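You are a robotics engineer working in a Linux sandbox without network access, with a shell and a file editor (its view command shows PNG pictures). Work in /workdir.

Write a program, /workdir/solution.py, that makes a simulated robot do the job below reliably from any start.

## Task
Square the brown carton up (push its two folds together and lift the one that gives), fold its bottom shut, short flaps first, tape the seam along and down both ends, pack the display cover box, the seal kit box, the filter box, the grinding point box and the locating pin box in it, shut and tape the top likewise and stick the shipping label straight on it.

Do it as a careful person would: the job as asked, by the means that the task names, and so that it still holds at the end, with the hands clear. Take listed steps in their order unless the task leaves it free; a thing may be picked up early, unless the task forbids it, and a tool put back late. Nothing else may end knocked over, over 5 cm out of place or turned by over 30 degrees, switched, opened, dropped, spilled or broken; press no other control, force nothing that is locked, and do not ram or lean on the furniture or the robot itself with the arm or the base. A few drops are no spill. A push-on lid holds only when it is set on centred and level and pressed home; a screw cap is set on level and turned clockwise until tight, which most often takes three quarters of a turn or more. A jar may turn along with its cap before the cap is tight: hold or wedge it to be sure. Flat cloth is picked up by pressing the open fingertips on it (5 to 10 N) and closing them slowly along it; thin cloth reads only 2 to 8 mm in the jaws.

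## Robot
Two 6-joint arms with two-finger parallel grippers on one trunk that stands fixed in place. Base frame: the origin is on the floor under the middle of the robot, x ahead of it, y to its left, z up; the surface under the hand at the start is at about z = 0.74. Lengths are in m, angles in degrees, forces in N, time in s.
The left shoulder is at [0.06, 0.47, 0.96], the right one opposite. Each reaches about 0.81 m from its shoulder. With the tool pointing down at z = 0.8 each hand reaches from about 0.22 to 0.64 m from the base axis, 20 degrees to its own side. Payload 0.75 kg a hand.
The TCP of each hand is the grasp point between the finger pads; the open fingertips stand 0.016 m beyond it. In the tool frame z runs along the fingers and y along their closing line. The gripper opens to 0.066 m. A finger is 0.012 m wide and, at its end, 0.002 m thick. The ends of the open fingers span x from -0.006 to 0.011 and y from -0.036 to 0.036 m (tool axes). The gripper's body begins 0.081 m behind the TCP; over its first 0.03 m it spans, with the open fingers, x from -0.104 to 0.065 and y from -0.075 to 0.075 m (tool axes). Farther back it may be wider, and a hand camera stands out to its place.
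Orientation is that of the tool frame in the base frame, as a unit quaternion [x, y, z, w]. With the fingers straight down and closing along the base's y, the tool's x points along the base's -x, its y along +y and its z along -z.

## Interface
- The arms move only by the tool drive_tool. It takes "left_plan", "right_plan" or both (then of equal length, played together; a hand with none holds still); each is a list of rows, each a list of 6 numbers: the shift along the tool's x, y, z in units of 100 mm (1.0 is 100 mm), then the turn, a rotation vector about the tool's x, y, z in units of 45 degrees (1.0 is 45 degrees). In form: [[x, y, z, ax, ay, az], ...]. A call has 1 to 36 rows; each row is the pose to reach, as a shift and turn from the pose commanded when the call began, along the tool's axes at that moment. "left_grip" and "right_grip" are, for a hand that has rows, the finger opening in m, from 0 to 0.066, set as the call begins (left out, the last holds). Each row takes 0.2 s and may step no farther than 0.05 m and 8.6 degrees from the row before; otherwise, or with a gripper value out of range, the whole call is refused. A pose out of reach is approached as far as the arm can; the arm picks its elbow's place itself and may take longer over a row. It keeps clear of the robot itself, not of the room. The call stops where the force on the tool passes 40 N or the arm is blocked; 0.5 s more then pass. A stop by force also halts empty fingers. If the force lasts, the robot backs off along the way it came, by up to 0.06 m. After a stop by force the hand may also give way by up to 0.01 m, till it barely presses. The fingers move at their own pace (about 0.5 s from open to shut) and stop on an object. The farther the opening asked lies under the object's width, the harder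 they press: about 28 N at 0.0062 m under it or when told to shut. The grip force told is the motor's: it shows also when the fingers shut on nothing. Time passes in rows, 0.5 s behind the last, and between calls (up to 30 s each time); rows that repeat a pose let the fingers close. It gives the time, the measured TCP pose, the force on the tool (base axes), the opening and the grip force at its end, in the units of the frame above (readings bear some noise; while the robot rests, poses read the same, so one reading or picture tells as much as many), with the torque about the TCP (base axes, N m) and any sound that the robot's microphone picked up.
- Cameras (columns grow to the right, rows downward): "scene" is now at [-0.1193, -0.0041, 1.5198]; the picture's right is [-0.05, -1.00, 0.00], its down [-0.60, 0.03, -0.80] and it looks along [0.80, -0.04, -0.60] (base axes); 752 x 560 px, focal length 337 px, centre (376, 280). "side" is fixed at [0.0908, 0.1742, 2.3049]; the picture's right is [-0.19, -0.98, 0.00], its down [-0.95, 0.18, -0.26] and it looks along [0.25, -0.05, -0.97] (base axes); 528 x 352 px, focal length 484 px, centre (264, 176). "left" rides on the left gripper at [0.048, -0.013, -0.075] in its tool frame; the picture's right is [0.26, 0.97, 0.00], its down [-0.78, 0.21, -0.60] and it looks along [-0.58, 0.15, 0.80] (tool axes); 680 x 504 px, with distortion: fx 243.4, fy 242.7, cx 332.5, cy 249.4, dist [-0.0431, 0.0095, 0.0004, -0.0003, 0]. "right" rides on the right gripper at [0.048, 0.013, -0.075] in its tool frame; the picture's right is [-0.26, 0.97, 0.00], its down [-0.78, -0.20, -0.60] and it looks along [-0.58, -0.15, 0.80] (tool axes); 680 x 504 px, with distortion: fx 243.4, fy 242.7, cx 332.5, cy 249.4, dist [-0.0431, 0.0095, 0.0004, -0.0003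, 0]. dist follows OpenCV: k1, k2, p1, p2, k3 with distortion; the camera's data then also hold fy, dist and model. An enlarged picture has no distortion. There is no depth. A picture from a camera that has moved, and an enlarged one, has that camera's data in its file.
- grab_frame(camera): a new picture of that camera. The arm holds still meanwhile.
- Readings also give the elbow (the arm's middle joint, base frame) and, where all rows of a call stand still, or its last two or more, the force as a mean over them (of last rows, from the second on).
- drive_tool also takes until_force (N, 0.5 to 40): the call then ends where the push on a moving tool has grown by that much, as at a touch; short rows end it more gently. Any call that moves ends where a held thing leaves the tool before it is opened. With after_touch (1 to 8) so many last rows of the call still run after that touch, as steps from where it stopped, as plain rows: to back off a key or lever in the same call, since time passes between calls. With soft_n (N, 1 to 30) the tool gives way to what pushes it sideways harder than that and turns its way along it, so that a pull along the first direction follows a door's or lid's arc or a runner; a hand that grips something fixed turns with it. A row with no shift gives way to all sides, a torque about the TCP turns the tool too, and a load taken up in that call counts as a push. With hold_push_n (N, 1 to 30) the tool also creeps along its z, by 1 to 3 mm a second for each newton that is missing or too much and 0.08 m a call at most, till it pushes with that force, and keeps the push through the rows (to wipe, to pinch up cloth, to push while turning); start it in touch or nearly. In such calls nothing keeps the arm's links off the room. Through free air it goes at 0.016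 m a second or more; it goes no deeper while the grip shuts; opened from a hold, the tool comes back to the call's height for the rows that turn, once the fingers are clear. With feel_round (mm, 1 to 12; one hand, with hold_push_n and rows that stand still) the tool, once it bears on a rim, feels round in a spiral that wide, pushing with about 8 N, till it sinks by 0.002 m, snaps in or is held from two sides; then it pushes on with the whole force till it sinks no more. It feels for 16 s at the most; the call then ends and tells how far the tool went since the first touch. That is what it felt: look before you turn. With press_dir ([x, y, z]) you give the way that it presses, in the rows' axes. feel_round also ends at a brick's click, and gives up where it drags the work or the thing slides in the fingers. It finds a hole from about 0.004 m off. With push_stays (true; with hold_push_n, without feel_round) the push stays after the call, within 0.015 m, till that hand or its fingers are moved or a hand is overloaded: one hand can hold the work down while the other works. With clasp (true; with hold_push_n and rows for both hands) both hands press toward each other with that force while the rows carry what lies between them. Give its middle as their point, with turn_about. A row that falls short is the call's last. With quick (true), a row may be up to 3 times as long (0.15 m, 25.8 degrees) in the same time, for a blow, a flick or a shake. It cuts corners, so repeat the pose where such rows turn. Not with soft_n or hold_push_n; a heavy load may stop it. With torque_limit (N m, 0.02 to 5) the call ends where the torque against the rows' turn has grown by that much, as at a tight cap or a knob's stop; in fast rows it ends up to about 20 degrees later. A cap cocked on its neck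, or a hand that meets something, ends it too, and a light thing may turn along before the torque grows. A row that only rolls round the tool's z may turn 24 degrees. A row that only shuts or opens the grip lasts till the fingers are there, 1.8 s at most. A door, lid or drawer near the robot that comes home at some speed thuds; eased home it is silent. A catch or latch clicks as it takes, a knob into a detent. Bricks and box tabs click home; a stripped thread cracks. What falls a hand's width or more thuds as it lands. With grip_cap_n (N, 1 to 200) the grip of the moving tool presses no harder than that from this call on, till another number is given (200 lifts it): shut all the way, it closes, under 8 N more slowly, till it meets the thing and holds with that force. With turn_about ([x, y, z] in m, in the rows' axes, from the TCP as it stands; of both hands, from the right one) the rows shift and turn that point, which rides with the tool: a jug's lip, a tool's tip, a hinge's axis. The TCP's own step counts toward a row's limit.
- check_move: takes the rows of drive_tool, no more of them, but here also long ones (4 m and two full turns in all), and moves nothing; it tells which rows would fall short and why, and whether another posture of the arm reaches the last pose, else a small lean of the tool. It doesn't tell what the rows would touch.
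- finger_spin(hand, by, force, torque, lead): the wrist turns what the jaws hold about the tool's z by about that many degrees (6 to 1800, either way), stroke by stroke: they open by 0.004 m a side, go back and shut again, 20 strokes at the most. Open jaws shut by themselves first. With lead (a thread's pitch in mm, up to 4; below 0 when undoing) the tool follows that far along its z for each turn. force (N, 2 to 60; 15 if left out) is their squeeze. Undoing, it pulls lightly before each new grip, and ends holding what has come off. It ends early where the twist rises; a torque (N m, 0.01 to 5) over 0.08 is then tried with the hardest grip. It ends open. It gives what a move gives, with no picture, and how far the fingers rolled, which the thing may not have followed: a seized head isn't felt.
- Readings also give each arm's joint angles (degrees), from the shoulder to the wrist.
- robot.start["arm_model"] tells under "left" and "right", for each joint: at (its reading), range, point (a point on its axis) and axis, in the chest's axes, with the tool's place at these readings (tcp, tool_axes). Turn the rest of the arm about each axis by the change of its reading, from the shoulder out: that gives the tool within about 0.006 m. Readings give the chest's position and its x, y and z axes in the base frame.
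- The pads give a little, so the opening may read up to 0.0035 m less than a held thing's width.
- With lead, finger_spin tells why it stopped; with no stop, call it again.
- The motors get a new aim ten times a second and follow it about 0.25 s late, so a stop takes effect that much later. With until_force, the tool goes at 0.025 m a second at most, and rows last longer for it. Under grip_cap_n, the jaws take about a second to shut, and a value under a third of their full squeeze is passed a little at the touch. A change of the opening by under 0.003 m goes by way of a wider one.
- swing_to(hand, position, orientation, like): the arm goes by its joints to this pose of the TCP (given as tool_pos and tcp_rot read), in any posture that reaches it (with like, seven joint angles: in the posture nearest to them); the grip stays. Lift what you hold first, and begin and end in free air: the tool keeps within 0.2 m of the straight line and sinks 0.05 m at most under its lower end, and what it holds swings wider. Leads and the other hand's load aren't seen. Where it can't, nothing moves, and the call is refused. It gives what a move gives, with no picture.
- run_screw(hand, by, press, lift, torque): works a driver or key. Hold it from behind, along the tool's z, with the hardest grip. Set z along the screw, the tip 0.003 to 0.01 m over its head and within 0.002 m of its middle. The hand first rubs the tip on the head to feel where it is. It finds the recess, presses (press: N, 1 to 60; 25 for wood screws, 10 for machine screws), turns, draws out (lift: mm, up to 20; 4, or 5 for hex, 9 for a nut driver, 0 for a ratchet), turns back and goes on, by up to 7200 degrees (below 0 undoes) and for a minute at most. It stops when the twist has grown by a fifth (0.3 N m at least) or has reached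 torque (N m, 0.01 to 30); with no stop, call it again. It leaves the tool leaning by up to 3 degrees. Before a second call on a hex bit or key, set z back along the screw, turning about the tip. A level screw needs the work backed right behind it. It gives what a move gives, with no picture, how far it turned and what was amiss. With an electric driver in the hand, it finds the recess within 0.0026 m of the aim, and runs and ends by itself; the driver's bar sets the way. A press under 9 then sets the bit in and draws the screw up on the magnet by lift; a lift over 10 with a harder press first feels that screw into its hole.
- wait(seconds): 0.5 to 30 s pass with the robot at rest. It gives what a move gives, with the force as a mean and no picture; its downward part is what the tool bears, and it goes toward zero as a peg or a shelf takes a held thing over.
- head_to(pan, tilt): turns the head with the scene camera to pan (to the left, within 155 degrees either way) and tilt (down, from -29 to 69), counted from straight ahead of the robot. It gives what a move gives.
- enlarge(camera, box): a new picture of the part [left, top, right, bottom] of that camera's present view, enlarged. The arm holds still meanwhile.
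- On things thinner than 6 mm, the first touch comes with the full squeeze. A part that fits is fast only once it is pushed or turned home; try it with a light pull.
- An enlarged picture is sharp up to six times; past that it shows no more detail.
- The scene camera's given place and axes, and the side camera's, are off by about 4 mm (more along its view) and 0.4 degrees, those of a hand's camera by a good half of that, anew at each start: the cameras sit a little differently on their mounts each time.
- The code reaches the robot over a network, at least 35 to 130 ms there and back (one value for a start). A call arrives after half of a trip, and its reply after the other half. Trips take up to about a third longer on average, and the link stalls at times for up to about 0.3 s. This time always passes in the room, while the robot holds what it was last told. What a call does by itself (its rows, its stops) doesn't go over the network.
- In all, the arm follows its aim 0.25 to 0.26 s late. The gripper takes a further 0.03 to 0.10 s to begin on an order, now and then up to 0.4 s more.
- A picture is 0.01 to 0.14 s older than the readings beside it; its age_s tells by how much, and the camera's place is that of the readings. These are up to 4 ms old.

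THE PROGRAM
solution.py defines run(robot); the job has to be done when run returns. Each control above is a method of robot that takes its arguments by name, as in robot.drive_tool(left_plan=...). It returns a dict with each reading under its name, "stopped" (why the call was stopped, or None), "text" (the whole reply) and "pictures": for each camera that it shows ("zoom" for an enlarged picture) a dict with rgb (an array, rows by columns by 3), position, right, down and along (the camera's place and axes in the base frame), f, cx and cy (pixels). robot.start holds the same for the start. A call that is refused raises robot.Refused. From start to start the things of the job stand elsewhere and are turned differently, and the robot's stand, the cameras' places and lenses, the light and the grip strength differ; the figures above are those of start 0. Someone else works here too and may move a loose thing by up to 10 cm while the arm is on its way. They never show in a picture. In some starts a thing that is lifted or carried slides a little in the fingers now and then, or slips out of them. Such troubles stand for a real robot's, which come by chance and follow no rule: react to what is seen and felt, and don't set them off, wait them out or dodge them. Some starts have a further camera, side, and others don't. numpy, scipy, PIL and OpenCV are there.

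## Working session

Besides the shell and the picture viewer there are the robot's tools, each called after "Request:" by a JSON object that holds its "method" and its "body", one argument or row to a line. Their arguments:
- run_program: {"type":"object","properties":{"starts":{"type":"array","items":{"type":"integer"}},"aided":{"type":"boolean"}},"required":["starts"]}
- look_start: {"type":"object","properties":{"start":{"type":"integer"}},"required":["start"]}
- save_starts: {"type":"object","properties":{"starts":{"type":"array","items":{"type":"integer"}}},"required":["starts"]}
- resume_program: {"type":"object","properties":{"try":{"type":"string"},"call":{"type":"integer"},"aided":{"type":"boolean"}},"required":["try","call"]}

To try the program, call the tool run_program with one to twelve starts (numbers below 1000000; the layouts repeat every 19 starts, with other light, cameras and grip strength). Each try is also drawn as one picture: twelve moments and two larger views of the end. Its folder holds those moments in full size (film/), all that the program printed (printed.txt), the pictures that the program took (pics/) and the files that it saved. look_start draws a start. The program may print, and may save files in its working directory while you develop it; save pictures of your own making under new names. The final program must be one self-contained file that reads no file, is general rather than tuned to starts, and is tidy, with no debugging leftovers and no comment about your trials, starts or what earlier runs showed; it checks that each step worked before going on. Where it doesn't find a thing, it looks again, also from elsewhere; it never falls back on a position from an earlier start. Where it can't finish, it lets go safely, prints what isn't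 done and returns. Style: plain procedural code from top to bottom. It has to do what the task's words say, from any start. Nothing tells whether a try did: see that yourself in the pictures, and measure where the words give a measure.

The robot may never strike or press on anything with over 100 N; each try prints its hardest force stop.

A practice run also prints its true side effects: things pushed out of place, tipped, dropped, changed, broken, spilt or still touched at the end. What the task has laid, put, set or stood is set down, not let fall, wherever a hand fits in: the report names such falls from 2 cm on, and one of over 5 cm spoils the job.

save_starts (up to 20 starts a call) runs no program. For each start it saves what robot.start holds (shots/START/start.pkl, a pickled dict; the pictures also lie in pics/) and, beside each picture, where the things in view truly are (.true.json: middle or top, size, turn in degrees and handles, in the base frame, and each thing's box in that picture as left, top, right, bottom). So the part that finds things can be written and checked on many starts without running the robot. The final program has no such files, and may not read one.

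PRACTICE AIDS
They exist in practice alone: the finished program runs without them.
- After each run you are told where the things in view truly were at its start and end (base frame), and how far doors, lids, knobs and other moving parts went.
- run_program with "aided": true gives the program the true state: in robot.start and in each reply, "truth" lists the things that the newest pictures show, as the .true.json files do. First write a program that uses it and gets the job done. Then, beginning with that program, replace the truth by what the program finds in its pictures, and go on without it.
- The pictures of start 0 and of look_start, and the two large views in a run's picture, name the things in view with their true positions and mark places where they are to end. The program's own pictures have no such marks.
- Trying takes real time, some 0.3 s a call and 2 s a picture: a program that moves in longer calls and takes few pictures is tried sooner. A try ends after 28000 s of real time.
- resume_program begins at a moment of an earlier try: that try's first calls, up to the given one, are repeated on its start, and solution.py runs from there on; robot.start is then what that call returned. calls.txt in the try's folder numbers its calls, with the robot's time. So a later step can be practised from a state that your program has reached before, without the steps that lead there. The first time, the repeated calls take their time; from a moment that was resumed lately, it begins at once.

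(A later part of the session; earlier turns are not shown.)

Request:
{"method": "run_program", "body": {
  "starts": [101,105,111,113,104,99,112,100,106,109,95,96]
}}

```text
start 101: the program ran to its end; ended at 754 s after 519 calls; force stops 1, the hardest at 42 N; side effects: none; picture: runs/093_start101/film.png
truly, at the start (base frame, m): brown carton middle [0.465, 0.125, 0.742], turned -90.0 degrees; display cover box middle [0.365, 0.35, 0.752], turned -90.0 degrees; brown carton inside top [0.42, 0.125, 0.818], turned -90.0 degrees; seal kit box middle [0.402, 0.515, 0.752], turned 23.0 degrees; filter box middle [0.654, 0.24, 0.758], turned 138.0 degrees; grinding point box middle [0.444, 0.39, 0.751], turned 73.0 degrees; locating pin box middle [0.373, -0.477, 0.754], turned 142.0 degrees; shipping label middle [0.6, 0.37, 0.815], turned -90.0 degrees; brown carton back bottom flap middle [0.376, -0.025, 0.751], turned to 0.0 degrees (shut 90.0, open 0.0); brown carton front bottom flap middle [0.376, 0.125, 0.742], turned to 0.0 degrees (shut 90.0, open 0.0); brown carton left bottom flap middle [0.38, 0.16, 0.748], turned to 0.0 degrees (shut 90.0, open 0.0); brown carton back wall middle [0.465, -0.025, 0.751], turned to 178.0 degrees (shut 90.0, open 0.0); brown carton left wall middle [0.465, 0.16, 0.748], turned to 2.0 degrees (shut 90.0, open 0.0); label feeder middle [0.626, 0.37, 0.777], turned -90.0 degrees; brown carton back top flap middle [0.554, -0.025, 0.751], turned to 0.0 degrees (shut 90.0, open 0.0); brown carton front top flap middle [0.554, 0.125, 0.742], turned to 0.0 degrees (shut 90.0, open 0.0)
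truly, at the end (base frame, m): brown carton middle [0.352, -0.063, 0.792], turned 158.0 degrees; display cover box middle [0.382, 0.01, 0.755], turned -108.0 degrees; seal kit box middle [0.448, 0.0, 0.76], turned -18.0 degrees; filter box middle [0.397, 0.046, 0.785], turned 72.0 degrees; grinding point box middle [0.322, 0.049, 0.758], turned 73.0 degrees; locating pin box middle [0.367, -0.021, 0.781], turned 156.0 degrees; shipping label middle [0.389, 0.041, 0.845], turned -110.0 degrees; label feeder middle [0.626, 0.37, 0.777], turned -90.0 degrees; red tape gun middle [0.498, -0.277, 0.769], turned 9.0 degrees
truly, parts that move: brown carton back bottom flap turns from 90 (shut) to 0 (open) degrees: 0 at the start, 0 to 90.3 on the way, 90 at the end; brown carton front bottom flap turns from 90 (shut) to 0 (open) degrees: 0 at the start, 0 to 90.3 on the way, 90 at the end; brown carton left bottom flap turns from 90 (shut) to 0 (open) degrees: 0 at the start, 0 to 148 on the way, 89.7 at the end; brown carton back wall turns from 90 (shut) to 0 (open) degrees: 178 at the start, 45 to 178 on the way, 92.5 at the end; brown carton left wall turns from 90 (shut) to 0 (open) degrees: 2 at the start, 2 to 135 on the way, 87.5 at the end; brown carton back top flap turns from 90 (shut) to 0 (open) degrees: 0 at the start, -119.9 to 90.4 on the way, 90.3 at the end; brown carton front top flap turns from 90 (shut) to 0 (open) degrees: 0 at the start, -119.5 to 90.4 on the way, 90.2 at the end; brown carton left top flap turns from 90 (shut) to 0 (open) degrees: 0 at the start, 0 to 150.8 on the way, 91.2 at the end

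start 105: the program ran to its end; ended at 760 s after 493 calls; force stops 0; side effects: none; picture: runs/093_start105/film.png
truly, at the start (base frame, m): brown carton middle [0.452, 0.092, 0.742], turned -97.0 degrees; display cover box middle [0.434, 0.333, 0.752], turned -156.0 degrees; brown carton inside top [0.408, 0.098, 0.818], turned -97.0 degrees; seal kit box middle [0.307, 0.431, 0.752], turned -101.0 degrees; filter box middle [0.448, 0.479, 0.758], turned -98.0 degrees; grinding point box middle [0.291, 0.316, 0.751], turned 115.0 degrees; locating pin box middle [0.354, -0.518, 0.754], turned -25.0 degrees; shipping label middle [0.603, 0.327, 0.815], turned -106.0 degrees; brown carton back bottom flap middle [0.345, -0.045, 0.751], turned to 0.0 degrees (shut 90.0, open 0.0); brown carton back wall middle [0.433, -0.056, 0.751], turned to 178.0 degrees (shut 90.0, open 0.0); brown carton front bottom flap middle [0.364, 0.104, 0.742], turned to 0.0 degrees (shut 90.0, open 0.0); brown carton left bottom flap middle [0.372, 0.138, 0.748], turned to 0.0 degrees (shut 90.0, open 0.0); label feeder middle [0.628, 0.319, 0.777], turned -106.0 degrees; brown carton left wall middle [0.457, 0.127, 0.748], turned to 2.0 degrees (shut 90.0, open 0.0); brown carton back top flap middle [0.521, -0.068, 0.751], turned to 0.0 degrees (shut 90.0, open 0.0); brown carton left top flap middle [0.541, 0.116, 0.748], turned to 0.0 degrees (shut 90.0, open 0.0)
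truly, at the end (base frame, m): brown carton middle [0.35, -0.064, 0.792], turned 156.0 degrees; display cover box middle [0.387, 0.011, 0.757], turned -110.0 degrees; brown carton inside top [0.381, 0.007, 0.748], turned 156.0 degrees; seal kit box middle [0.449, 0.0, 0.76], turned 161.0 degrees; filter box middle [0.394, 0.039, 0.787], turned -109.0 degrees; grinding point box middle [0.329, 0.047, 0.758], turned 70.0 degrees; locating pin box middle [0.372, -0.023, 0.783], turned -27.0 degrees; shipping label middle [0.393, 0.037, 0.846], turned -112.0 degrees; red tape gun middle [0.458, -0.343, 0.769], turned 6.0 degrees; label feeder middle [0.628, 0.319, 0.777], turned -106.0 degrees
truly, parts that move: brown carton back bottom flap turns from 90 (shut) to 0 (open) degrees: 0 at the start, 0 to 90.3 on the way, 90 at the end; brown carton back wall turns from 90 (shut) to 0 (open) degrees: 178 at the start, 45 to 178 on the way, 92.4 at the end; brown carton front bottom flap turns from 90 (shut) to 0 (open) degrees: 0 at the start, 0 to 90.3 on the way, 90 at the end; brown carton left bottom flap turns from 90 (shut) to 0 (open) degrees: 0 at the start, 0 to 148.5 on the way, 89.7 at the end; brown carton left wall turns from 90 (shut) to 0 (open) degrees: 2 at the start, 2 to 135 on the way, 87.6 at the end; brown carton back top flap turns from 90 (shut) to 0 (open) degrees: 0 at the start, -119.8 to 90.4 on the way, 90.3 at the end; brown carton left top flap turns from 90 (shut) to 0 (open) degrees: 0 at the start, 0 to 150.1 on the way, 90.5 at the end; brown carton front top flap turns from 90 (shut) to 0 (open) degrees: 0 at the start, -116.1 to 90.4 on the way, 90.2 at the end

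start 111: the program ran to its end; ended at 737 s after 508 calls; force stops 0; side effects: none; picture: runs/093_start111/film.png
truly, at the start (base frame, m): brown carton middle [0.358, 0.083, 0.742], turned -92.0 degrees; display cover box middle [0.354, 0.332, 0.752], turned -74.0 degrees; brown carton inside top [0.313, 0.084, 0.818], turned -92.0 degrees; seal kit box middle [0.46, 0.492, 0.752], turned -147.0 degrees; filter box middle [0.48, 0.368, 0.758], turned 174.0 degrees; grinding point box middle [0.339, 0.46, 0.751], turned -42.0 degrees; locating pin box middle [0.304, -0.471, 0.754], turned 162.0 degrees; shipping label middle [0.611, 0.327, 0.815], turned -80.0 degrees; brown carton back bottom flap middle [0.264, -0.064, 0.751], turned to 0.0 degrees (shut 90.0, open 0.0); brown carton front bottom flap middle [0.269, 0.086, 0.742], turned to 0.0 degrees (shut 90.0, open 0.0); brown carton back wall middle [0.353, -0.067, 0.751], turned to 178.0 degrees (shut 90.0, open 0.0); brown carton left bottom flap middle [0.274, 0.121, 0.748], turned to 0.0 degrees (shut 90.0, open 0.0); brown carton left wall middle [0.359, 0.118, 0.748], turned to 2.0 degrees (shut 90.0, open 0.0); brown carton back top flap middle [0.442, -0.07, 0.751], turned to 0.0 degrees (shut 90.0, open 0.0); brown carton front top flap middle [0.447, 0.08, 0.742], turned to 0.0 degrees (shut 90.0, open 0.0); brown carton left top flap middle [0.444, 0.115, 0.748], turned to 0.0 degrees (shut 90.0, open 0.0)
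truly, at the end (base frame, m): brown carton middle [0.368, -0.076, 0.792], turned 155.0 degrees; display cover box middle [0.402, 0.0, 0.755], turned -113.0 degrees; brown carton inside top [0.4, -0.006, 0.748], turned 155.0 degrees; seal kit box middle [0.463, -0.015, 0.76], turned 157.0 degrees; filter box middle [0.415, 0.026, 0.785], turned 67.0 degrees; grinding point box middle [0.347, 0.035, 0.758], turned -114.0 degrees; locating pin box middle [0.392, -0.036, 0.781], turned 156.0 degrees; shipping label middle [0.408, 0.028, 0.845], turned -113.0 degrees; red tape gun middle [0.493, -0.308, 0.769], turned 0.0 degrees; label feeder middle [0.636, 0.332, 0.777], turned -80.0 degrees
truly, parts that move: brown carton back bottom flap turns from 90 (shut) to 0 (open) degrees: 0 at the start, 0 to 90.3 on the way, 90 at the end; brown carton front bottom flap turns from 90 (shut) to 0 (open) degrees: 0 at the start, -0.9 to 90.4 on the way, 90 at the end; brown carton back wall turns from 90 (shut) to 0 (open) degrees: 178 at the start, 45 to 178 on the way, 92.4 at the end; brown carton left bottom flap turns from 90 (shut) to 0 (open) degrees: 0 at the start, 0 to 148.8 on the way, 89.7 at the end; brown carton left wall turns from 90 (shut) to 0 (open) degrees: 2 at the start, 2 to 135 on the way, 87.6 at the end; brown carton back top flap turns from 90 (shut) to 0 (open) degrees: 0 at the start, -117.9 to 90.4 on the way, 90.3 at the end; brown carton front top flap turns from 90 (shut) to 0 (open) degrees: 0 at the start, -117.4 to 90.4 on the way, 90.2 at the end; brown carton left top flap turns from 90 (shut) to 0 (open) degrees: 0 at the start, 0 to 150.8 on the way, 91.3 at the end

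start 113: the program ran to its end; ended at 744 s after 506 calls; force stops 0; side effects: none; picture: runs/093_start113/film.png
truly, at the start (base frame, m): brown carton middle [0.459, 0.122, 0.742], turned -94.0 degrees; display cover box middle [0.423, 0.344, 0.752], turned -42.0 degrees; brown carton inside top [0.415, 0.125, 0.818], turned -94.0 degrees; seal kit box middle [0.579, 0.313, 0.752], turned -53.0 degrees; filter box middle [0.486, 0.58, 0.758], turned -156.0 degrees; grinding point box middle [0.403, 0.455, 0.751], turned -161.0 degrees; locating pin box middle [0.458, -0.461, 0.754], turned -55.0 degrees; shipping label middle [0.715, 0.374, 0.815], turned -121.0 degrees; brown carton back bottom flap middle [0.36, -0.022, 0.751], turned to 0.0 degrees (shut 90.0, open 0.0); brown carton back wall middle [0.449, -0.028, 0.751], turned to 178.0 degrees (shut 90.0, open 0.0); brown carton front bottom flap middle [0.37, 0.128, 0.742], turned to 0.0 degrees (shut 90.0, open 0.0); brown carton left bottom flap middle [0.377, 0.163, 0.748], turned to 0.0 degrees (shut 90.0, open 0.0); brown carton left wall middle [0.462, 0.157, 0.748], turned to 2.0 degrees (shut 90.0, open 0.0); brown carton left top flap middle [0.546, 0.151, 0.748], turned to 0.0 degrees (shut 90.0, open 0.0); brown carton back top flap middle [0.537, -0.034, 0.751], turned to 0.0 degrees (shut 90.0, open 0.0); brown carton front top flap middle [0.548, 0.115, 0.742], turned to 0.0 degrees (shut 90.0, open 0.0)
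truly, at the end (base frame, m): brown carton middle [0.351, -0.067, 0.792], turned 159.0 degrees; display cover box middle [0.376, 0.003, 0.755], turned -111.0 degrees; brown carton inside top [0.378, 0.005, 0.748], turned 159.0 degrees; seal kit box middle [0.446, -0.004, 0.76], turned -112.0 degrees; filter box middle [0.389, 0.035, 0.785], turned 68.0 degrees; grinding point box middle [0.319, 0.04, 0.758], turned 68.0 degrees; locating pin box middle [0.37, -0.027, 0.781], turned -20.0 degrees; shipping label middle [0.385, 0.038, 0.845], turned -110.0 degrees
truly, parts that move: brown carton back bottom flap turns from 90 (shut) to 0 (open) degrees: 0 at the start, 0 to 90.3 on the way, 90 at the end; brown carton back wall turns from 90 (shut) to 0 (open) degrees: 178 at the start, 45 to 178 on the way, 92.6 at the end; brown carton front bottom flap turns from 90 (shut) to 0 (open) degrees: 0 at the start, -0.7 to 90.4 on the way, 90 at the end; brown carton left bottom flap turns from 90 (shut) to 0 (open) degrees: 0 at the start, 0 to 148.5 on the way, 89.7 at the end; brown carton left wall turns from 90 (shut) to 0 (open) degrees: 2 at the start, 2 to 135 on the way, 87.4 at the end; brown carton left top flap turns from 90 (shut) to 0 (open) degrees: 0 at the start, 0 to 150.8 on the way, 91.5 at the end; brown carton back top flap turns from 90 (shut) to 0 (open) degrees: 0 at the start, -114.4 to 90.4 on the way, 90.3 at the end; brown carton front top flap turns from 90 (shut) to 0 (open) degrees: 0 at the start, -114.9 to 90.4 on the way, 90.2 at the end

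start 104: the program ran to its end; ended at 757 s after 510 calls; force stops 0; side effects: none; picture: runs/093_start104/film.png
truly, at the start (base frame, m): brown carton middle [0.365, 0.125, 0.742], turned -90.0 degrees; display cover box middle [0.272, 0.505, 0.752], turned -140.0 degrees; brown carton inside top [0.32, 0.125, 0.818], turned -90.0 degrees; seal kit box middle [0.482, 0.479, 0.752], turned 111.0 degrees; filter box middle [0.377, 0.296, 0.758], turned -62.0 degrees; grinding point box middle [0.383, 0.47, 0.751], turned 166.0 degrees; locating pin box middle [0.348, -0.465, 0.754], turned 28.0 degrees; shipping label middle [0.5, 0.37, 0.815], turned -90.0 degrees; brown carton back bottom flap middle [0.276, -0.025, 0.751], turned to 0.0 degrees (shut 90.0, open 0.0); brown carton front bottom flap middle [0.276, 0.125, 0.742], turned to 0.0 degrees (shut 90.0, open 0.0); brown carton left bottom flap middle [0.28, 0.16, 0.748], turned to 0.0 degrees (shut 90.0, open 0.0); brown carton back wall middle [0.365, -0.025, 0.751], turned to 178.0 degrees (shut 90.0, open 0.0); brown carton left wall middle [0.365, 0.16, 0.748], turned to 2.0 degrees (shut 90.0, open 0.0); brown carton back top flap middle [0.454, -0.025, 0.751], turned to 0.0 degrees (shut 90.0, open 0.0); brown carton front top flap middle [0.454, 0.125, 0.742], turned to 0.0 degrees (shut 90.0, open 0.0); brown carton left top flap middle [0.45, 0.16, 0.748], turned to 0.0 degrees (shut 90.0, open 0.0)
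truly, at the end (base frame, m): brown carton middle [0.353, -0.057, 0.792], turned 157.0 degrees; display cover box middle [0.386, 0.02, 0.755], turned 68.0 degrees; brown carton inside top [0.383, 0.013, 0.748], turned 157.0 degrees; seal kit box middle [0.455, 0.003, 0.76], turned 158.0 degrees; filter box middle [0.394, 0.046, 0.785], turned -112.0 degrees; grinding point box middle [0.322, 0.056, 0.758], turned 68.0 degrees; locating pin box middle [0.375, -0.017, 0.781], turned 158.0 degrees; shipping label middle [0.39, 0.046, 0.845], turned -112.0 degrees; label feeder middle [0.526, 0.37, 0.777], turned -90.0 degrees; red tape gun middle [0.404, -0.277, 0.769], turned 14.0 degrees
truly, parts that move: brown carton back bottom flap turns from 90 (shut) to 0 (open) degrees: 0 at the start, 0 to 90.4 on the way, 90 at the end; brown carton front bottom flap turns from 90 (shut) to 0 (open) degrees: 0 at the start, -0.1 to 90.4 on the way, 90 at the end; brown carton left bottom flap turns from 90 (shut) to 0 (open) degrees: 0 at the start, 0 to 148.6 on the way, 89.7 at the end; brown carton back wall turns from 90 (shut) to 0 (open) degrees: 178 at the start, 45 to 178 on the way, 92.5 at the end; brown carton left wall turns from 90 (shut) to 0 (open) degrees: 2 at the start, 2 to 135 on the way, 87.5 at the end; brown carton back top flap turns from 90 (shut) to 0 (open) degrees: 0 at the start, -118.3 to 90.4 on the way, 90.3 at the end; brown carton front top flap turns from 90 (shut) to 0 (open) degrees: 0 at the start, -118.7 to 90.5 on the way, 90.2 at the end; brown carton left top flap turns from 90 (shut) to 0 (open) degrees: 0 at the start, 0 to 150.8 on the way, 91.4 at the end

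start 99: the program ran to its end; ended at 735 s after 513 calls; force stops 0; side effects: none; picture: runs/093_start99/film.png
truly, at the start (base frame, m): brown carton middle [0.43, 0.108, 0.742], turned -76.0 degrees; display cover box middle [0.411, 0.339, 0.752], turned 91.0 degrees; brown carton inside top [0.387, 0.097, 0.818], turned -76.0 degrees; seal kit box middle [0.406, 0.563, 0.752], turned 169.0 degrees; filter box middle [0.53, 0.321, 0.758], turned -117.0 degrees; grinding point box middle [0.512, 0.511, 0.751], turned -171.0 degrees; locating pin box middle [0.477, -0.409, 0.754], turned 41.0 degrees; shipping label middle [0.695, 0.338, 0.815], turned -82.0 degrees; brown carton front bottom flap middle [0.344, 0.087, 0.742], turned to 0.0 degrees (shut 90.0, open 0.0); brown carton back bottom flap middle [0.379, -0.059, 0.751], turned to 0.0 degrees (shut 90.0, open 0.0); brown carton left bottom flap middle [0.34, 0.122, 0.748], turned to 0.0 degrees (shut 90.0, open 0.0); brown carton back wall middle [0.466, -0.038, 0.751], turned to 178.0 degrees (shut 90.0, open 0.0); brown carton left wall middle [0.422, 0.142, 0.748], turned to 2.0 degrees (shut 90.0, open 0.0); brown carton front top flap middle [0.517, 0.129, 0.742], turned to 0.0 degrees (shut 90.0, open 0.0); brown carton back top flap middle [0.552, -0.017, 0.751], turned to 0.0 degrees (shut 90.0, open 0.0); brown carton left top flap middle [0.505, 0.162, 0.748], turned to 0.0 degrees (shut 90.0, open 0.0)
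truly, at the end (base frame, m): brown carton middle [0.366, -0.073, 0.792], turned 159.0 degrees; display cover box middle [0.396, 0.002, 0.755], turned 73.0 degrees; seal kit box middle [0.464, -0.009, 0.76], turned 73.0 degrees; filter box middle [0.408, 0.033, 0.785], turned -107.0 degrees; grinding point box middle [0.336, 0.036, 0.758], turned 73.0 degrees; locating pin box middle [0.38, -0.033, 0.781], turned 161.0 degrees; shipping label middle [0.406, 0.037, 0.845], turned -107.0 degrees
truly, parts that move: brown carton front bottom flap turns from 90 (shut) to 0 (open) degrees: 0 at the start, -0.9 to 90.3 on the way, 90 at the end; brown carton back bottom flap turns from 90 (shut) to 0 (open) degrees: 0 at the start, 0 to 90.3 on the way, 90 at the end; brown carton left bottom flap turns from 90 (shut) to 0 (open) degrees: 0 at the start, 0 to 148.9 on the way, 89.7 at the end; brown carton back wall turns from 90 (shut) to 0 (open) degrees: 178 at the start, 45 to 178 on the way, 92.5 at the end; brown carton left wall turns from 90 (shut) to 0 (open) degrees: 2 at the start, 2 to 135 on the way, 87.5 at the end; brown carton front top flap turns from 90 (shut) to 0 (open) degrees: 0 at the start, -112.7 to 90.4 on the way, 90.2 at the end; brown carton back top flap turns from 90 (shut) to 0 (open) degrees: 0 at the start, -117 to 90.4 on the way, 90.3 at the end; brown carton left top flap turns from 90 (shut) to 0 (open) degrees: 0 at the start, 0 to 150.7 on the way, 91.3 at the end

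start 112: the program ran to its end; ended at 749 s after 510 calls; force stops 0; side effects: none; picture: runs/093_start112/film.png
truly, at the start (base frame, m): brown carton middle [0.437, 0.112, 0.742], turned -87.0 degrees; display cover box middle [0.492, 0.309, 0.752], turned -161.0 degrees; brown carton inside top [0.392, 0.109, 0.818], turned -87.0 degrees; seal kit box middle [0.536, 0.424, 0.752], turned 140.0 degrees; filter box middle [0.518, 0.53, 0.758], turned -127.0 degrees; grinding point box middle [0.382, 0.364, 0.751], turned -30.0 degrees; locating pin box middle [0.553, -0.531, 0.754], turned -135.0 degrees; shipping label middle [0.683, 0.262, 0.815], turned -69.0 degrees; brown carton back bottom flap middle [0.356, -0.043, 0.751], turned to 0.0 degrees (shut 90.0, open 0.0); brown carton back wall middle [0.444, -0.038, 0.751], turned to 178.0 degrees (shut 90.0, open 0.0); brown carton front bottom flap middle [0.348, 0.107, 0.742], turned to 0.0 degrees (shut 90.0, open 0.0); brown carton left bottom flap middle [0.35, 0.142, 0.748], turned to 0.0 degrees (shut 90.0, open 0.0); brown carton left wall middle [0.435, 0.147, 0.748], turned to 2.0 degrees (shut 90.0, open 0.0); brown carton back top flap middle [0.533, -0.034, 0.751], turned to 0.0 degrees (shut 90.0, open 0.0); brown carton front top flap middle [0.525, 0.116, 0.742], turned to 0.0 degrees (shut 90.0, open 0.0); brown carton left top flap middle [0.52, 0.151, 0.748], turned to 0.0 degrees (shut 90.0, open 0.0)
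truly, at the end (base frame, m): brown carton middle [0.374, -0.076, 0.792], turned 154.0 degrees; display cover box middle [0.41, -0.002, 0.755], turned -111.0 degrees; brown carton inside top [0.408, -0.007, 0.748], turned 154.0 degrees; seal kit box middle [0.475, -0.017, 0.76], turned 70.0 degrees; filter box middle [0.426, 0.029, 0.785], turned -110.0 degrees; grinding point box middle [0.354, 0.038, 0.758], turned -110.0 degrees; locating pin box middle [0.394, -0.039, 0.781], turned -28.0 degrees; shipping label middle [0.421, 0.026, 0.846], turned -114.0 degrees; red tape gun middle [0.632, -0.344, 0.769], turned 1.0 degrees
truly, parts that move: brown carton back bottom flap turns from 90 (shut) to 0 (open) degrees: 0 at the start, 0 to 90.3 on the way, 90 at the end; brown carton back wall turns from 90 (shut) to 0 (open) degrees: 178 at the start, 45 to 178 on the way, 92.6 at the end; brown carton front bottom flap turns from 90 (shut) to 0 (open) degrees: 0 at the start, -0.2 to 90.3 on the way, 90 at the end; brown carton left bottom flap turns from 90 (shut) to 0 (open) degrees: 0 at the start, 0 to 147.4 on the way, 89.7 at the end; brown carton left wall turns from 90 (shut) to 0 (open) degrees: 2 at the start, 2 to 135 on the way, 87.4 at the end; brown carton back top flap turns from 90 (shut) to 0 (open) degrees: 0 at the start, -117.6 to 90.3 on the way, 90.3 at the end; brown carton front top flap turns from 90 (shut) to 0 (open) degrees: 0 at the start, -118.1 to 90.4 on the way, 89 at the end; brown carton left top flap turns from 90 (shut) to 0 (open) degrees: 0 at the start, 0 to 150.8 on the way, 91.3 at the end

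start 100: the program ran to its end; ended at 762 s after 506 calls; force stops 0; side effects: none; picture: runs/093_start100/film.png
truly, at the start (base frame, m): brown carton middle [0.395, 0.077, 0.742], turned -82.0 degrees; display cover box middle [0.472, 0.318, 0.752], turned -164.0 degrees; brown carton inside top [0.351, 0.07, 0.818], turned -82.0 degrees; seal kit box middle [0.378, 0.443, 0.752], turned 110.0 degrees; filter box middle [0.346, 0.322, 0.758], turned 103.0 degrees; grinding point box middle [0.402, 0.533, 0.751], turned 24.0 degrees; locating pin box middle [0.34, -0.448, 0.754], turned -9.0 degrees; shipping label middle [0.682, 0.29, 0.815], turned -117.0 degrees; brown carton back bottom flap middle [0.328, -0.085, 0.751], turned to 0.0 degrees (shut 90.0, open 0.0); brown carton front bottom flap middle [0.307, 0.064, 0.742], turned to 0.0 degrees (shut 90.0, open 0.0); brown carton left bottom flap middle [0.306, 0.099, 0.748], turned to 0.0 degrees (shut 90.0, open 0.0); brown carton back wall middle [0.416, -0.072, 0.751], turned to 178.0 degrees (shut 90.0, open 0.0); brown carton left wall middle [0.39, 0.111, 0.748], turned to 2.0 degrees (shut 90.0, open 0.0); brown carton back top flap middle [0.504, -0.059, 0.751], turned to 0.0 degrees (shut 90.0, open 0.0); brown carton front top flap middle [0.483, 0.089, 0.742], turned to 0.0 degrees (shut 90.0, open 0.0); brown carton left top flap middle [0.474, 0.124, 0.748], turned to 0.0 degrees (shut 90.0, open 0.0)
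truly, at the end (base frame, m): brown carton middle [0.349, -0.066, 0.792], turned 157.0 degrees; display cover box middle [0.382, 0.007, 0.755], turned -112.0 degrees; brown carton inside top [0.379, 0.004, 0.748], turned 157.0 degrees; seal kit box middle [0.447, -0.008, 0.76], turned 68.0 degrees; filter box middle [0.393, 0.04, 0.785], turned 68.0 degrees; grinding point box middle [0.323, 0.043, 0.758], turned -112.0 degrees; locating pin box middle [0.362, -0.025, 0.781], turned -25.0 degrees; shipping label middle [0.388, 0.035, 0.845], turned -112.0 degrees; red tape gun middle [0.539, -0.294, 0.769], turned -9.0 degrees
truly, parts that move: brown carton back bottom flap turns from 90 (shut) to 0 (open) degrees: 0 at the start, 0 to 90.3 on the way, 90 at the end; brown carton front bottom flap turns from 90 (shut) to 0 (open) degrees: 0 at the start, 0 to 90.3 on the way, 90 at the end; brown carton left bottom flap turns from 90 (shut) to 0 (open) degrees: 0 at the start, 0 to 148.9 on the way, 89.7 at the end; brown carton back wall turns from 90 (shut) to 0 (open) degrees: 178 at the start, 45 to 178 on the way, 92.3 at the end; brown carton left wall turns from 90 (shut) to 0 (open) degrees: 2 at the start, 2 to 135 on the way, 87.7 at the end; brown carton back top flap turns from 90 (shut) to 0 (open) degrees: 0 at the start, -115.7 to 90.4 on the way, 90.3 at the end; brown carton front top flap turns from 90 (shut) to 0 (open) degrees: 0 at the start, -114.4 to 90.4 on the way, 90 at the end; brown carton left top flap turns from 90 (shut) to 0 (open) degrees: 0 at the start, 0 to 150.7 on the way, 91.2 at the end

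start 106: the program ran to its end; ended at 142 s after 123 calls; force stops 0; side effects: none; picture: runs/093_start106/film.png
truly, at the start (base frame, m): brown carton middle [0.39, 0.129, 0.742], turned -109.0 degrees; display cover box middle [0.257, 0.438, 0.752], turned -25.0 degrees; brown carton inside top [0.348, 0.144, 0.818], turned -109.0 degrees; seal kit box middle [0.412, 0.317, 0.752], turned -158.0 degrees; filter box middle [0.385, 0.464, 0.758], turned 51.0 degrees; grinding point box middle [0.244, 0.567, 0.751], turned 132.0 degrees; locating pin box middle [0.292, -0.447, 0.754], turned -122.0 degrees; shipping label middle [0.5, 0.37, 0.815], turned -90.0 degrees; brown carton back bottom flap middle [0.257, 0.017, 0.751], turned to 0.0 degrees (shut 90.0, open 0.0); brown carton back wall middle [0.341, -0.012, 0.751], turned to 178.0 degrees (shut 90.0, open 0.0); brown carton back top flap middle [0.424, -0.042, 0.751], turned to 0.0 degrees (shut 90.0, open 0.0); brown carton front bottom flap middle [0.306, 0.159, 0.742], turned to 0.0 degrees (shut 90.0, open 0.0); brown carton left bottom flap middle [0.322, 0.191, 0.748], turned to 0.0 degrees (shut 90.0, open 0.0); brown carton left wall middle [0.402, 0.162, 0.748], turned to 2.0 degrees (shut 90.0, open 0.0); brown carton front top flap middle [0.474, 0.1, 0.742], turned to 0.0 degrees (shut 90.0, open 0.0); brown carton left top flap middle [0.482, 0.134, 0.748], turned to 0.0 degrees (shut 90.0, open 0.0)
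truly, at the end (base frame, m): brown carton middle [0.374, 0.083, 0.742], turned -94.0 degrees; display cover box middle [0.257, 0.438, 0.752], turned -25.0 degrees; brown carton inside top [0.33, 0.086, 0.818], turned -94.0 degrees; seal kit box middle [0.416, 0.317, 0.752], turned -155.0 degrees; filter box middle [0.385, 0.464, 0.758], turned 51.0 degrees; grinding point box middle [0.244, 0.567, 0.751], turned 132.0 degrees; locating pin box middle [0.292, -0.447, 0.754], turned -122.0 degrees; shipping label middle [0.5, 0.37, 0.815], turned -90.0 degrees; label feeder middle [0.526, 0.37, 0.777], turned -90.0 degrees; red tape gun middle [0.389, -0.276, 0.769], turned 10.0 degrees
truly, parts that move: brown carton back bottom flap turns from 90 (shut) to 0 (open) degrees: 0 at the start, 0 to 0 on the way, 0 at the end; brown carton back wall turns from 90 (shut) to 0 (open) degrees: 178 at the start, 93.8 to 178 on the way, 153.5 at the end; brown carton back top flap turns from 90 (shut) to 0 (open) degrees: 0 at the start, 0 to 0 on the way, 0 at the end; brown carton front bottom flap turns from 90 (shut) to 0 (open) degrees: 0 at the start, 0 to 0.1 on the way, 0.1 at the end; brown carton left bottom flap turns from 90 (shut) to 0 (open) degrees: 0 at the start, 0 to 0.1 on the way, 0.1 at the end; brown carton left wall turns from 90 (shut) to 0 (open) degrees: 2 at the start, 2 to 86.2 on the way, 26.5 at the end; brown carton front top flap turns from 90 (shut) to 0 (open) degrees: 0 at the start, 0 to 2.1 on the way, 0.9 at the end; brown carton left top flap turns from 90 (shut) to 0 (open) degrees: 0 at the start, 0 to 0.1 on the way, 0.1 at the end
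Stopped: the carton is not to be seen. Not done: squaring up, shutting the bottom, taping the bottom, packing, shutting the top, taping the top, labelling.

start 109: the program ran to its end; ended at 694 s after 489 calls; force stops 0; side effects: none; picture: runs/093_start109/film.png
truly, at the start (base frame, m): brown carton middle [0.465, 0.125, 0.742], turned -90.0 degrees; display cover box middle [0.48, 0.433, 0.752], turned -44.0 degrees; brown carton inside top [0.42, 0.125, 0.818], turned -90.0 degrees; seal kit box middle [0.522, 0.284, 0.752], turned -87.0 degrees; filter box middle [0.339, 0.564, 0.758], turned 50.0 degrees; grinding point box middle [0.378, 0.313, 0.751], turned 41.0 degrees; locating pin box middle [0.401, -0.451, 0.754], turned -22.0 degrees; shipping label middle [0.6, 0.37, 0.815], turned -90.0 degrees; brown carton back bottom flap middle [0.376, -0.025, 0.751], turned to 0.0 degrees (shut 90.0, open 0.0); brown carton front bottom flap middle [0.376, 0.125, 0.742], turned to 0.0 degrees (shut 90.0, open 0.0); brown carton back wall middle [0.465, -0.025, 0.751], turned to 178.0 degrees (shut 90.0, open 0.0); brown carton left bottom flap middle [0.38, 0.16, 0.748], turned to 0.0 degrees (shut 90.0, open 0.0); brown carton left wall middle [0.465, 0.16, 0.748], turned to 2.0 degrees (shut 90.0, open 0.0); brown carton back top flap middle [0.554, -0.025, 0.751], turned to 0.0 degrees (shut 90.0, open 0.0); brown carton front top flap middle [0.554, 0.125, 0.742], turned to 0.0 degrees (shut 90.0, open 0.0); brown carton left top flap middle [0.55, 0.16, 0.748], turned to 0.0 degrees (shut 90.0, open 0.0)
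truly, at the end (base frame, m): brown carton middle [0.351, -0.06, 0.792], turned 157.0 degrees; display cover box middle [0.385, 0.017, 0.755], turned -110.0 degrees; brown carton inside top [0.381, 0.01, 0.748], turned 157.0 degrees; seal kit box middle [0.447, 0.001, 0.76], turned -110.0 degrees; filter box middle [0.394, 0.046, 0.785], turned 70.0 degrees; grinding point box middle [0.321, 0.05, 0.758], turned 70.0 degrees; locating pin box middle [0.371, -0.023, 0.781], turned -26.0 degrees; shipping label middle [0.6, 0.37, 0.815], turned -90.0 degrees; label feeder middle [0.626, 0.37, 0.777], turned -90.0 degrees; red tape gun middle [0.342, -0.192, 0.781], turned -9.0 degrees
truly, parts that move: brown carton back bottom flap turns from 90 (shut) to 0 (open) degrees: 0 at the start, 0 to 90.3 on the way, 90 at the end; brown carton front bottom flap turns from 90 (shut) to 0 (open) degrees: 0 at the start, 0 to 90.4 on the way, 90 at the end; brown carton back wall turns from 90 (shut) to 0 (open) degrees: 178 at the start, 45 to 178 on the way, 92.5 at the end; brown carton left bottom flap turns from 90 (shut) to 0 (open) degrees: 0 at the start, 0 to 148.5 on the way, 89.7 at the end; brown carton left wall turns from 90 (shut) to 0 (open) degrees: 2 at the start, 2 to 135 on the way, 87.5 at the end; brown carton back top flap turns from 90 (shut) to 0 (open) degrees: 0 at the start, -117.7 to 90.4 on the way, 90.2 at the end; brown carton front top flap turns from 90 (shut) to 0 (open) degrees: 0 at the start, -119.4 to 90.4 on the way, 90.2 at the end; brown carton left top flap turns from 90 (shut) to 0 (open) degrees: 0 at the start, 0 to 150.8 on the way, 91.4 at the end
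Stopped: the tape gun is not to be seen. Not done: taping the top, labelling.

start 95: the program ran to its end; ended at 807 s after 554 calls; force stops 0; side effects: none; picture: runs/093_start95/film.png
truly, at the start (base frame, m): brown carton middle [0.477, 0.098, 0.742], turned -82.0 degrees; display cover box middle [0.477, 0.328, 0.752], turned 59.0 degrees; brown carton inside top [0.433, 0.091, 0.818], turned -82.0 degrees; seal kit box middle [0.452, 0.477, 0.752], turned -38.0 degrees; filter box middle [0.571, 0.459, 0.758], turned 168.0 degrees; grinding point box middle [0.515, 0.562, 0.751], turned -122.0 degrees; locating pin box middle [0.475, -0.473, 0.754], turned -141.0 degrees; shipping label middle [0.675, 0.412, 0.815], turned -102.0 degrees; brown carton back bottom flap middle [0.41, -0.063, 0.751], turned to 0.0 degrees (shut 90.0, open 0.0); brown carton front bottom flap middle [0.389, 0.085, 0.742], turned to 0.0 degrees (shut 90.0, open 0.0); brown carton left bottom flap middle [0.388, 0.121, 0.748], turned to 0.0 degrees (shut 90.0, open 0.0); brown carton back wall middle [0.498, -0.051, 0.751], turned to 178.0 degrees (shut 90.0, open 0.0); brown carton left wall middle [0.472, 0.132, 0.748], turned to 2.0 degrees (shut 90.0, open 0.0); label feeder middle [0.7, 0.407, 0.777], turned -102.0 degrees; brown carton left top flap middle [0.557, 0.144, 0.748], turned to 0.0 degrees (shut 90.0, open 0.0); brown carton front top flap middle [0.565, 0.11, 0.742], turned to 0.0 degrees (shut 90.0, open 0.0)
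truly, at the end (base frame, m): brown carton middle [0.388, -0.069, 0.792], turned 155.0 degrees; display cover box middle [0.422, 0.006, 0.757], turned 62.0 degrees; brown carton inside top [0.42, 0.001, 0.748], turned 155.0 degrees; seal kit box middle [0.488, -0.011, 0.76], turned -119.0 degrees; filter box middle [0.438, 0.03, 0.788], turned 63.0 degrees; grinding point box middle [0.364, 0.041, 0.758], turned -118.0 degrees; locating pin box middle [0.414, -0.036, 0.782], turned -22.0 degrees; shipping label middle [0.431, 0.037, 0.845], turned -115.0 degrees; label feeder middle [0.7, 0.407, 0.777], turned -101.0 degrees
truly, parts that move: brown carton back bottom flap turns from 90 (shut) to 0 (open) degrees: 0 at the start, 0 to 90.4 on the way, 90 at the end; brown carton front bottom flap turns from 90 (shut) to 0 (open) degrees: 0 at the start, -0.3 to 90.4 on the way, 90 at the end; brown carton left bottom flap turns from 90 (shut) to 0 (open) degrees: 0 at the start, 0 to 148.3 on the way, 89.7 at the end; brown carton back wall turns from 90 (shut) to 0 (open) degrees: 178 at the start, 45 to 178 on the way, 92.2 at the end; brown carton left wall turns from 90 (shut) to 0 (open) degrees: 2 at the start, 2 to 135 on the way, 87.8 at the end; brown carton left top flap turns from 90 (shut) to 0 (open) degrees: 0 at the start, 0 to 150.9 on the way, 91.5 at the end; brown carton front top flap turns from 90 (shut) to 0 (open) degrees: 0 at the start, -117 to 90.6 on the way, 90.2 at the end; brown carton back top flap turns from 90 (shut) to 0 (open) degrees: 0 at the start, -117.5 to 90.4 on the way, 90.3 at the end

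start 96: the program ran to its end; ended at 835 s after 552 calls; force stops 0; side effects: none; picture: runs/093_start96/film.png
truly, at the start (base frame, m): brown carton middle [0.489, 0.167, 0.742], turned -87.0 degrees; display cover box middle [0.549, 0.441, 0.752], turned 48.0 degrees; brown carton inside top [0.444, 0.165, 0.818], turned -87.0 degrees; seal kit box middle [0.703, 0.211, 0.752], turned 19.0 degrees; filter box middle [0.455, 0.586, 0.758], turned 146.0 degrees; grinding point box middle [0.44, 0.333, 0.751], turned 132.0 degrees; locating pin box middle [0.478, -0.398, 0.754], turned -130.0 degrees; shipping label middle [0.673, 0.417, 0.815], turned -80.0 degrees; brown carton back bottom flap middle [0.408, 0.013, 0.751], turned to 0.0 degrees (shut 90.0, open 0.0); brown carton back wall middle [0.497, 0.018, 0.751], turned to 178.0 degrees (shut 90.0, open 0.0); brown carton left bottom flap middle [0.402, 0.198, 0.748], turned to 0.0 degrees (shut 90.0, open 0.0); brown carton front bottom flap middle [0.4, 0.163, 0.742], turned to 0.0 degrees (shut 90.0, open 0.0); brown carton left wall middle [0.487, 0.202, 0.748], turned to 2.0 degrees (shut 90.0, open 0.0); brown carton back top flap middle [0.585, 0.022, 0.751], turned to 0.0 degrees (shut 90.0, open 0.0); brown carton left top flap middle [0.572, 0.207, 0.748], turned to 0.0 degrees (shut 90.0, open 0.0); brown carton front top flap middle [0.577, 0.172, 0.742], turned to 0.0 degrees (shut 90.0, open 0.0)
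truly, at the end (base frame, m): brown carton middle [0.349, -0.066, 0.792], turned 156.0 degrees; display cover box middle [0.383, 0.007, 0.755], turned 68.0 degrees; brown carton inside top [0.38, 0.005, 0.748], turned 156.0 degrees; seal kit box middle [0.445, -0.006, 0.76], turned -22.0 degrees; filter box middle [0.393, 0.039, 0.785], turned 68.0 degrees; grinding point box middle [0.326, 0.044, 0.758], turned 67.0 degrees; locating pin box middle [0.367, -0.024, 0.781], turned -25.0 degrees; shipping label middle [0.389, 0.04, 0.845], turned -112.0 degrees; label feeder middle [0.699, 0.421, 0.777], turned -80.0 degrees
truly, parts that move: brown carton back bottom flap turns from 90 (shut) to 0 (open) degrees: 0 at the start, 0 to 90.3 on the way, 90 at the end; brown carton back wall turns from 90 (shut) to 0 (open) degrees: 178 at the start, 45 to 178 on the way, 92.6 at the end; brown carton left bottom flap turns from 90 (shut) to 0 (open) degrees: 0 at the start, 0 to 149 on the way, 89.7 at the end; brown carton front bottom flap turns from 90 (shut) to 0 (open) degrees: 0 at the start, -0.5 to 90.4 on the way, 90 at the end; brown carton left wall turns from 90 (shut) to 0 (open) degrees: 2 at the start, 2 to 135 on the way, 87.4 at the end; brown carton back top flap turns from 90 (shut) to 0 (open) degrees: 0 at the start, -112.9 to 90.4 on the way, 90.3 at the end; brown carton left top flap turns from 90 (shut) to 0 (open) degrees: 0 at the start, 0 to 150.8 on the way, 91.5 at the end; brown carton front top flap turns from 90 (shut) to 0 (open) degrees: 0 at the start, -113.9 to 90.4 on the way, 90.2 at the end
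```

View /workdir/runs/093_start106/film.png

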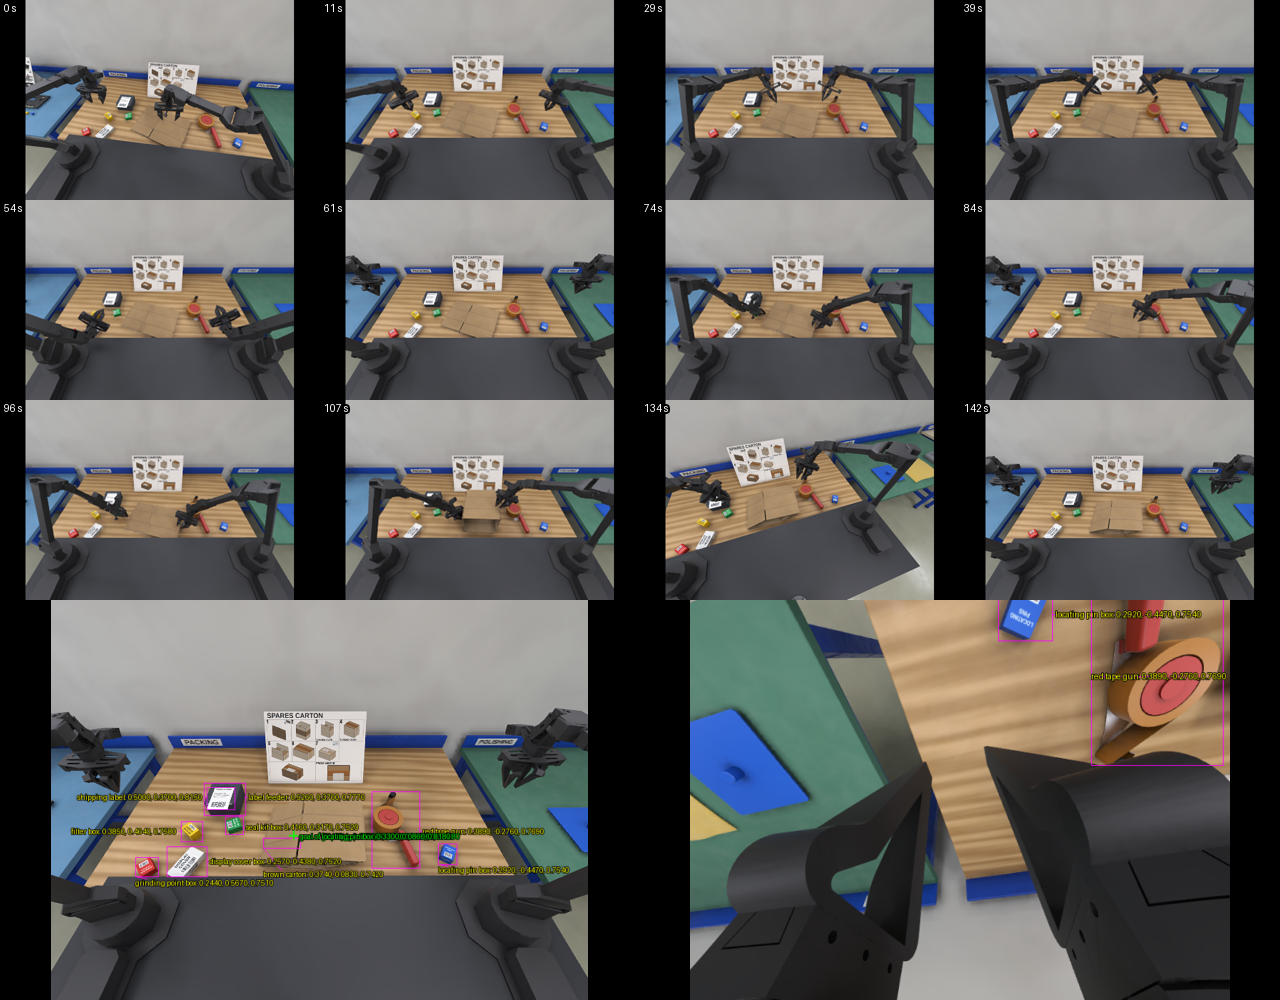

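View /workdir/runs/093_start109/film.png

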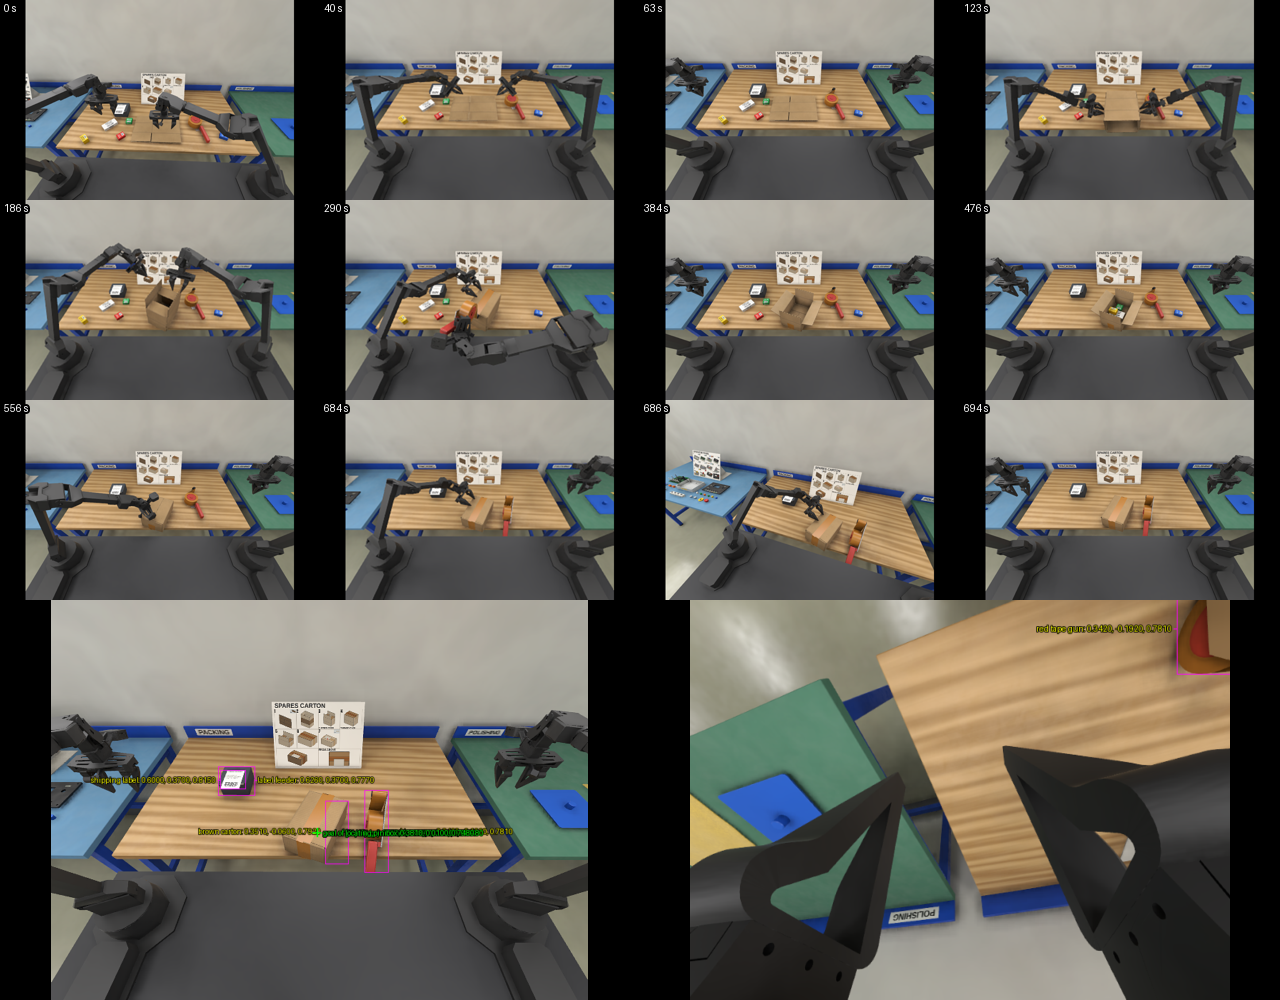

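```bash
cd /workdir; sed -n 60,112p runs/093_start106/calls.txt | cut -c1-150; ls runs/093_start106/pics | grep png | tail -32 | tr '\n' ' '; sed -n 1,44p src/d_square.py
```

```text
60 61.0 s grab_frame
61 61.2 s enlarge
62 61.5 s enlarge
63 61.8 s enlarge
64 62.1 s enlarge
65 62.6 s enlarge
66 63.0 s enlarge
67 63.4 s enlarge
68 63.6 s enlarge
69 64.9 s enlarge
70 65.1 s enlarge
71 67.5 s swing_to
72 69.6 s swing_to
73 70.7 s drive_tool
74 72.5 s drive_tool
75 73.7 s drive_tool
76 74.4 s drive_tool
77 76.0 s drive_tool
78 76.9 s drive_tool
79 78.1 s drive_tool
80 79.0 s drive_tool
81 81.9 s drive_tool
82 84.1 s swing_to
83 86.1 s swing_to
84 86.2 s enlarge
85 86.4 s enlarge
86 88.6 s swing_to
87 90.5 s swing_to
88 91.7 s drive_tool
89 92.5 s drive_tool
90 94.3 s drive_tool
91 95.2 s drive_tool
92 96.0 s drive_tool
93 96.7 s drive_tool
94 98.3 s drive_tool
95 99.3 s drive_tool
96 100.5 s drive_tool
97 101.2 s drive_tool
98 102.5 s drive_tool
99 103.5 s drive_tool
100 104.6 s drive_tool
101 107.2 s drive_tool
102 108.0 s drive_tool
103 110.2 s drive_tool
104 112.7 s drive_tool
105 125.3 s wait
106 127.2 s drive_tool
107 128.6 s drive_tool
108 128.7 s enlarge
109 129.4 s enlarge
110 131.3 s head_to
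111 131.3 s grab_frame
112 131.4 s enlarge
044_zoom.png 045_zoom.png 046_zoom.png 050_zoom.png 051_zoom.png 057_zoom.png 058_zoom.png 063_zoom.png 064_zoom.png 068_scene.png 069_scene.png 070_zoom.png 071_zoom.png 072_zoom.png 073_zoom.png 074_zoom.png 075_zoom.png 076_zoom.png 077_zoom.png 078_zoom.png 079_zoom.png 097_zoom.png 098_zoom.png 126_zoom.png 127_zoom.png 129_scene.png 130_zoom.png 131_zoom.png 133_scene.png 134_zoom.png 135_zoom.png 137_scene.png 

# ---------------------------------------------------------------- squaring up

FORK = 0.03                             # the right hand's opening round the fold that gives
HINGE_HEIGHT = 0.0087                   # of that fold in the flat carton


def at_folds(middle, along, erected, stance, force=0.0, gap=0.0, rise=0.0):
    """The left fingertips at the fold that stays down and the right hand's outer one at the fold that rises."""
    away, wall = np.cross(Z, along), cos(erected) * along + sin(erected) * Z
    aside, leans = stance
    middle = middle + aside * away + TABLE * Z
    low = middle - (LENGTH / 2 + gap) * along + np.interp(erected, (17, 36, 60), (0.001, 0.004, 0.006)) * Z
    corner = middle + (LENGTH / 2 - CARD) * along + (CARD + rise) * Z + (0.15 + gap) * wall
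    push = force * (unit(low - corner) if erected < 85 else -wall)
    left, right = (rot(along, lean * np.interp(erected, (45, 82), (1, 0))) @ rot(away, np.interp(erected, (20, 82), tilts))
                   @ frame(-Z, -along) for lean, tilts in zip(leans, ((-29, -35), (20, 30))))
    return {"left": tip_at(low, left, -push - np.interp(erected, (17, 26), (2, 0)) * Z * (force > 0)),
            "right": tip_at(corner + FORK / 2 * right[:, 1], right, push)}


def choose_stance(middle, along):
    """Where along the folds to push and how to lean each hand, so that both keep clear of other things."""
    def cost(hand, aside, lean):
        target = at_folds(middle, along, 2, (aside, (lean, lean)), gap=0.012)[hand]
        room = clearance(target, hull(FORK * (hand == "right")), blocks)
        return (abs(lean) / 10 + 50 * abs(aside) + 1000 * max(0.02 - room, 0) + max(28 - inverse(hand, target)[4], 0) / 2
                + 200 * max(wrist_reach(hand, target) - REACH, 0))

    blocks, stances = obstacles(), []
    for aside in (0, -0.015, 0.015, -0.03, 0.03):
        best = [min((cost(hand, aside, lean), lean) for lean in range(-30, 31, 5)) for hand in HANDS]
        stances.append((best[0][0] + best[1][0], (aside, (best[0][1], best[1][1]))))
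    note('stance', min(stances))
    return min(stances)[1]


def crack_open(middle, along, stance, rise):
    """Push the flat carton's folds together and lift the right one. It gives only if pushed right at its hinges.

    Returns 0 if it gave, else by how much higher to try next."""
    def span():
        return np.linalg.norm(fingertip("left") - fingertip("right"))
```

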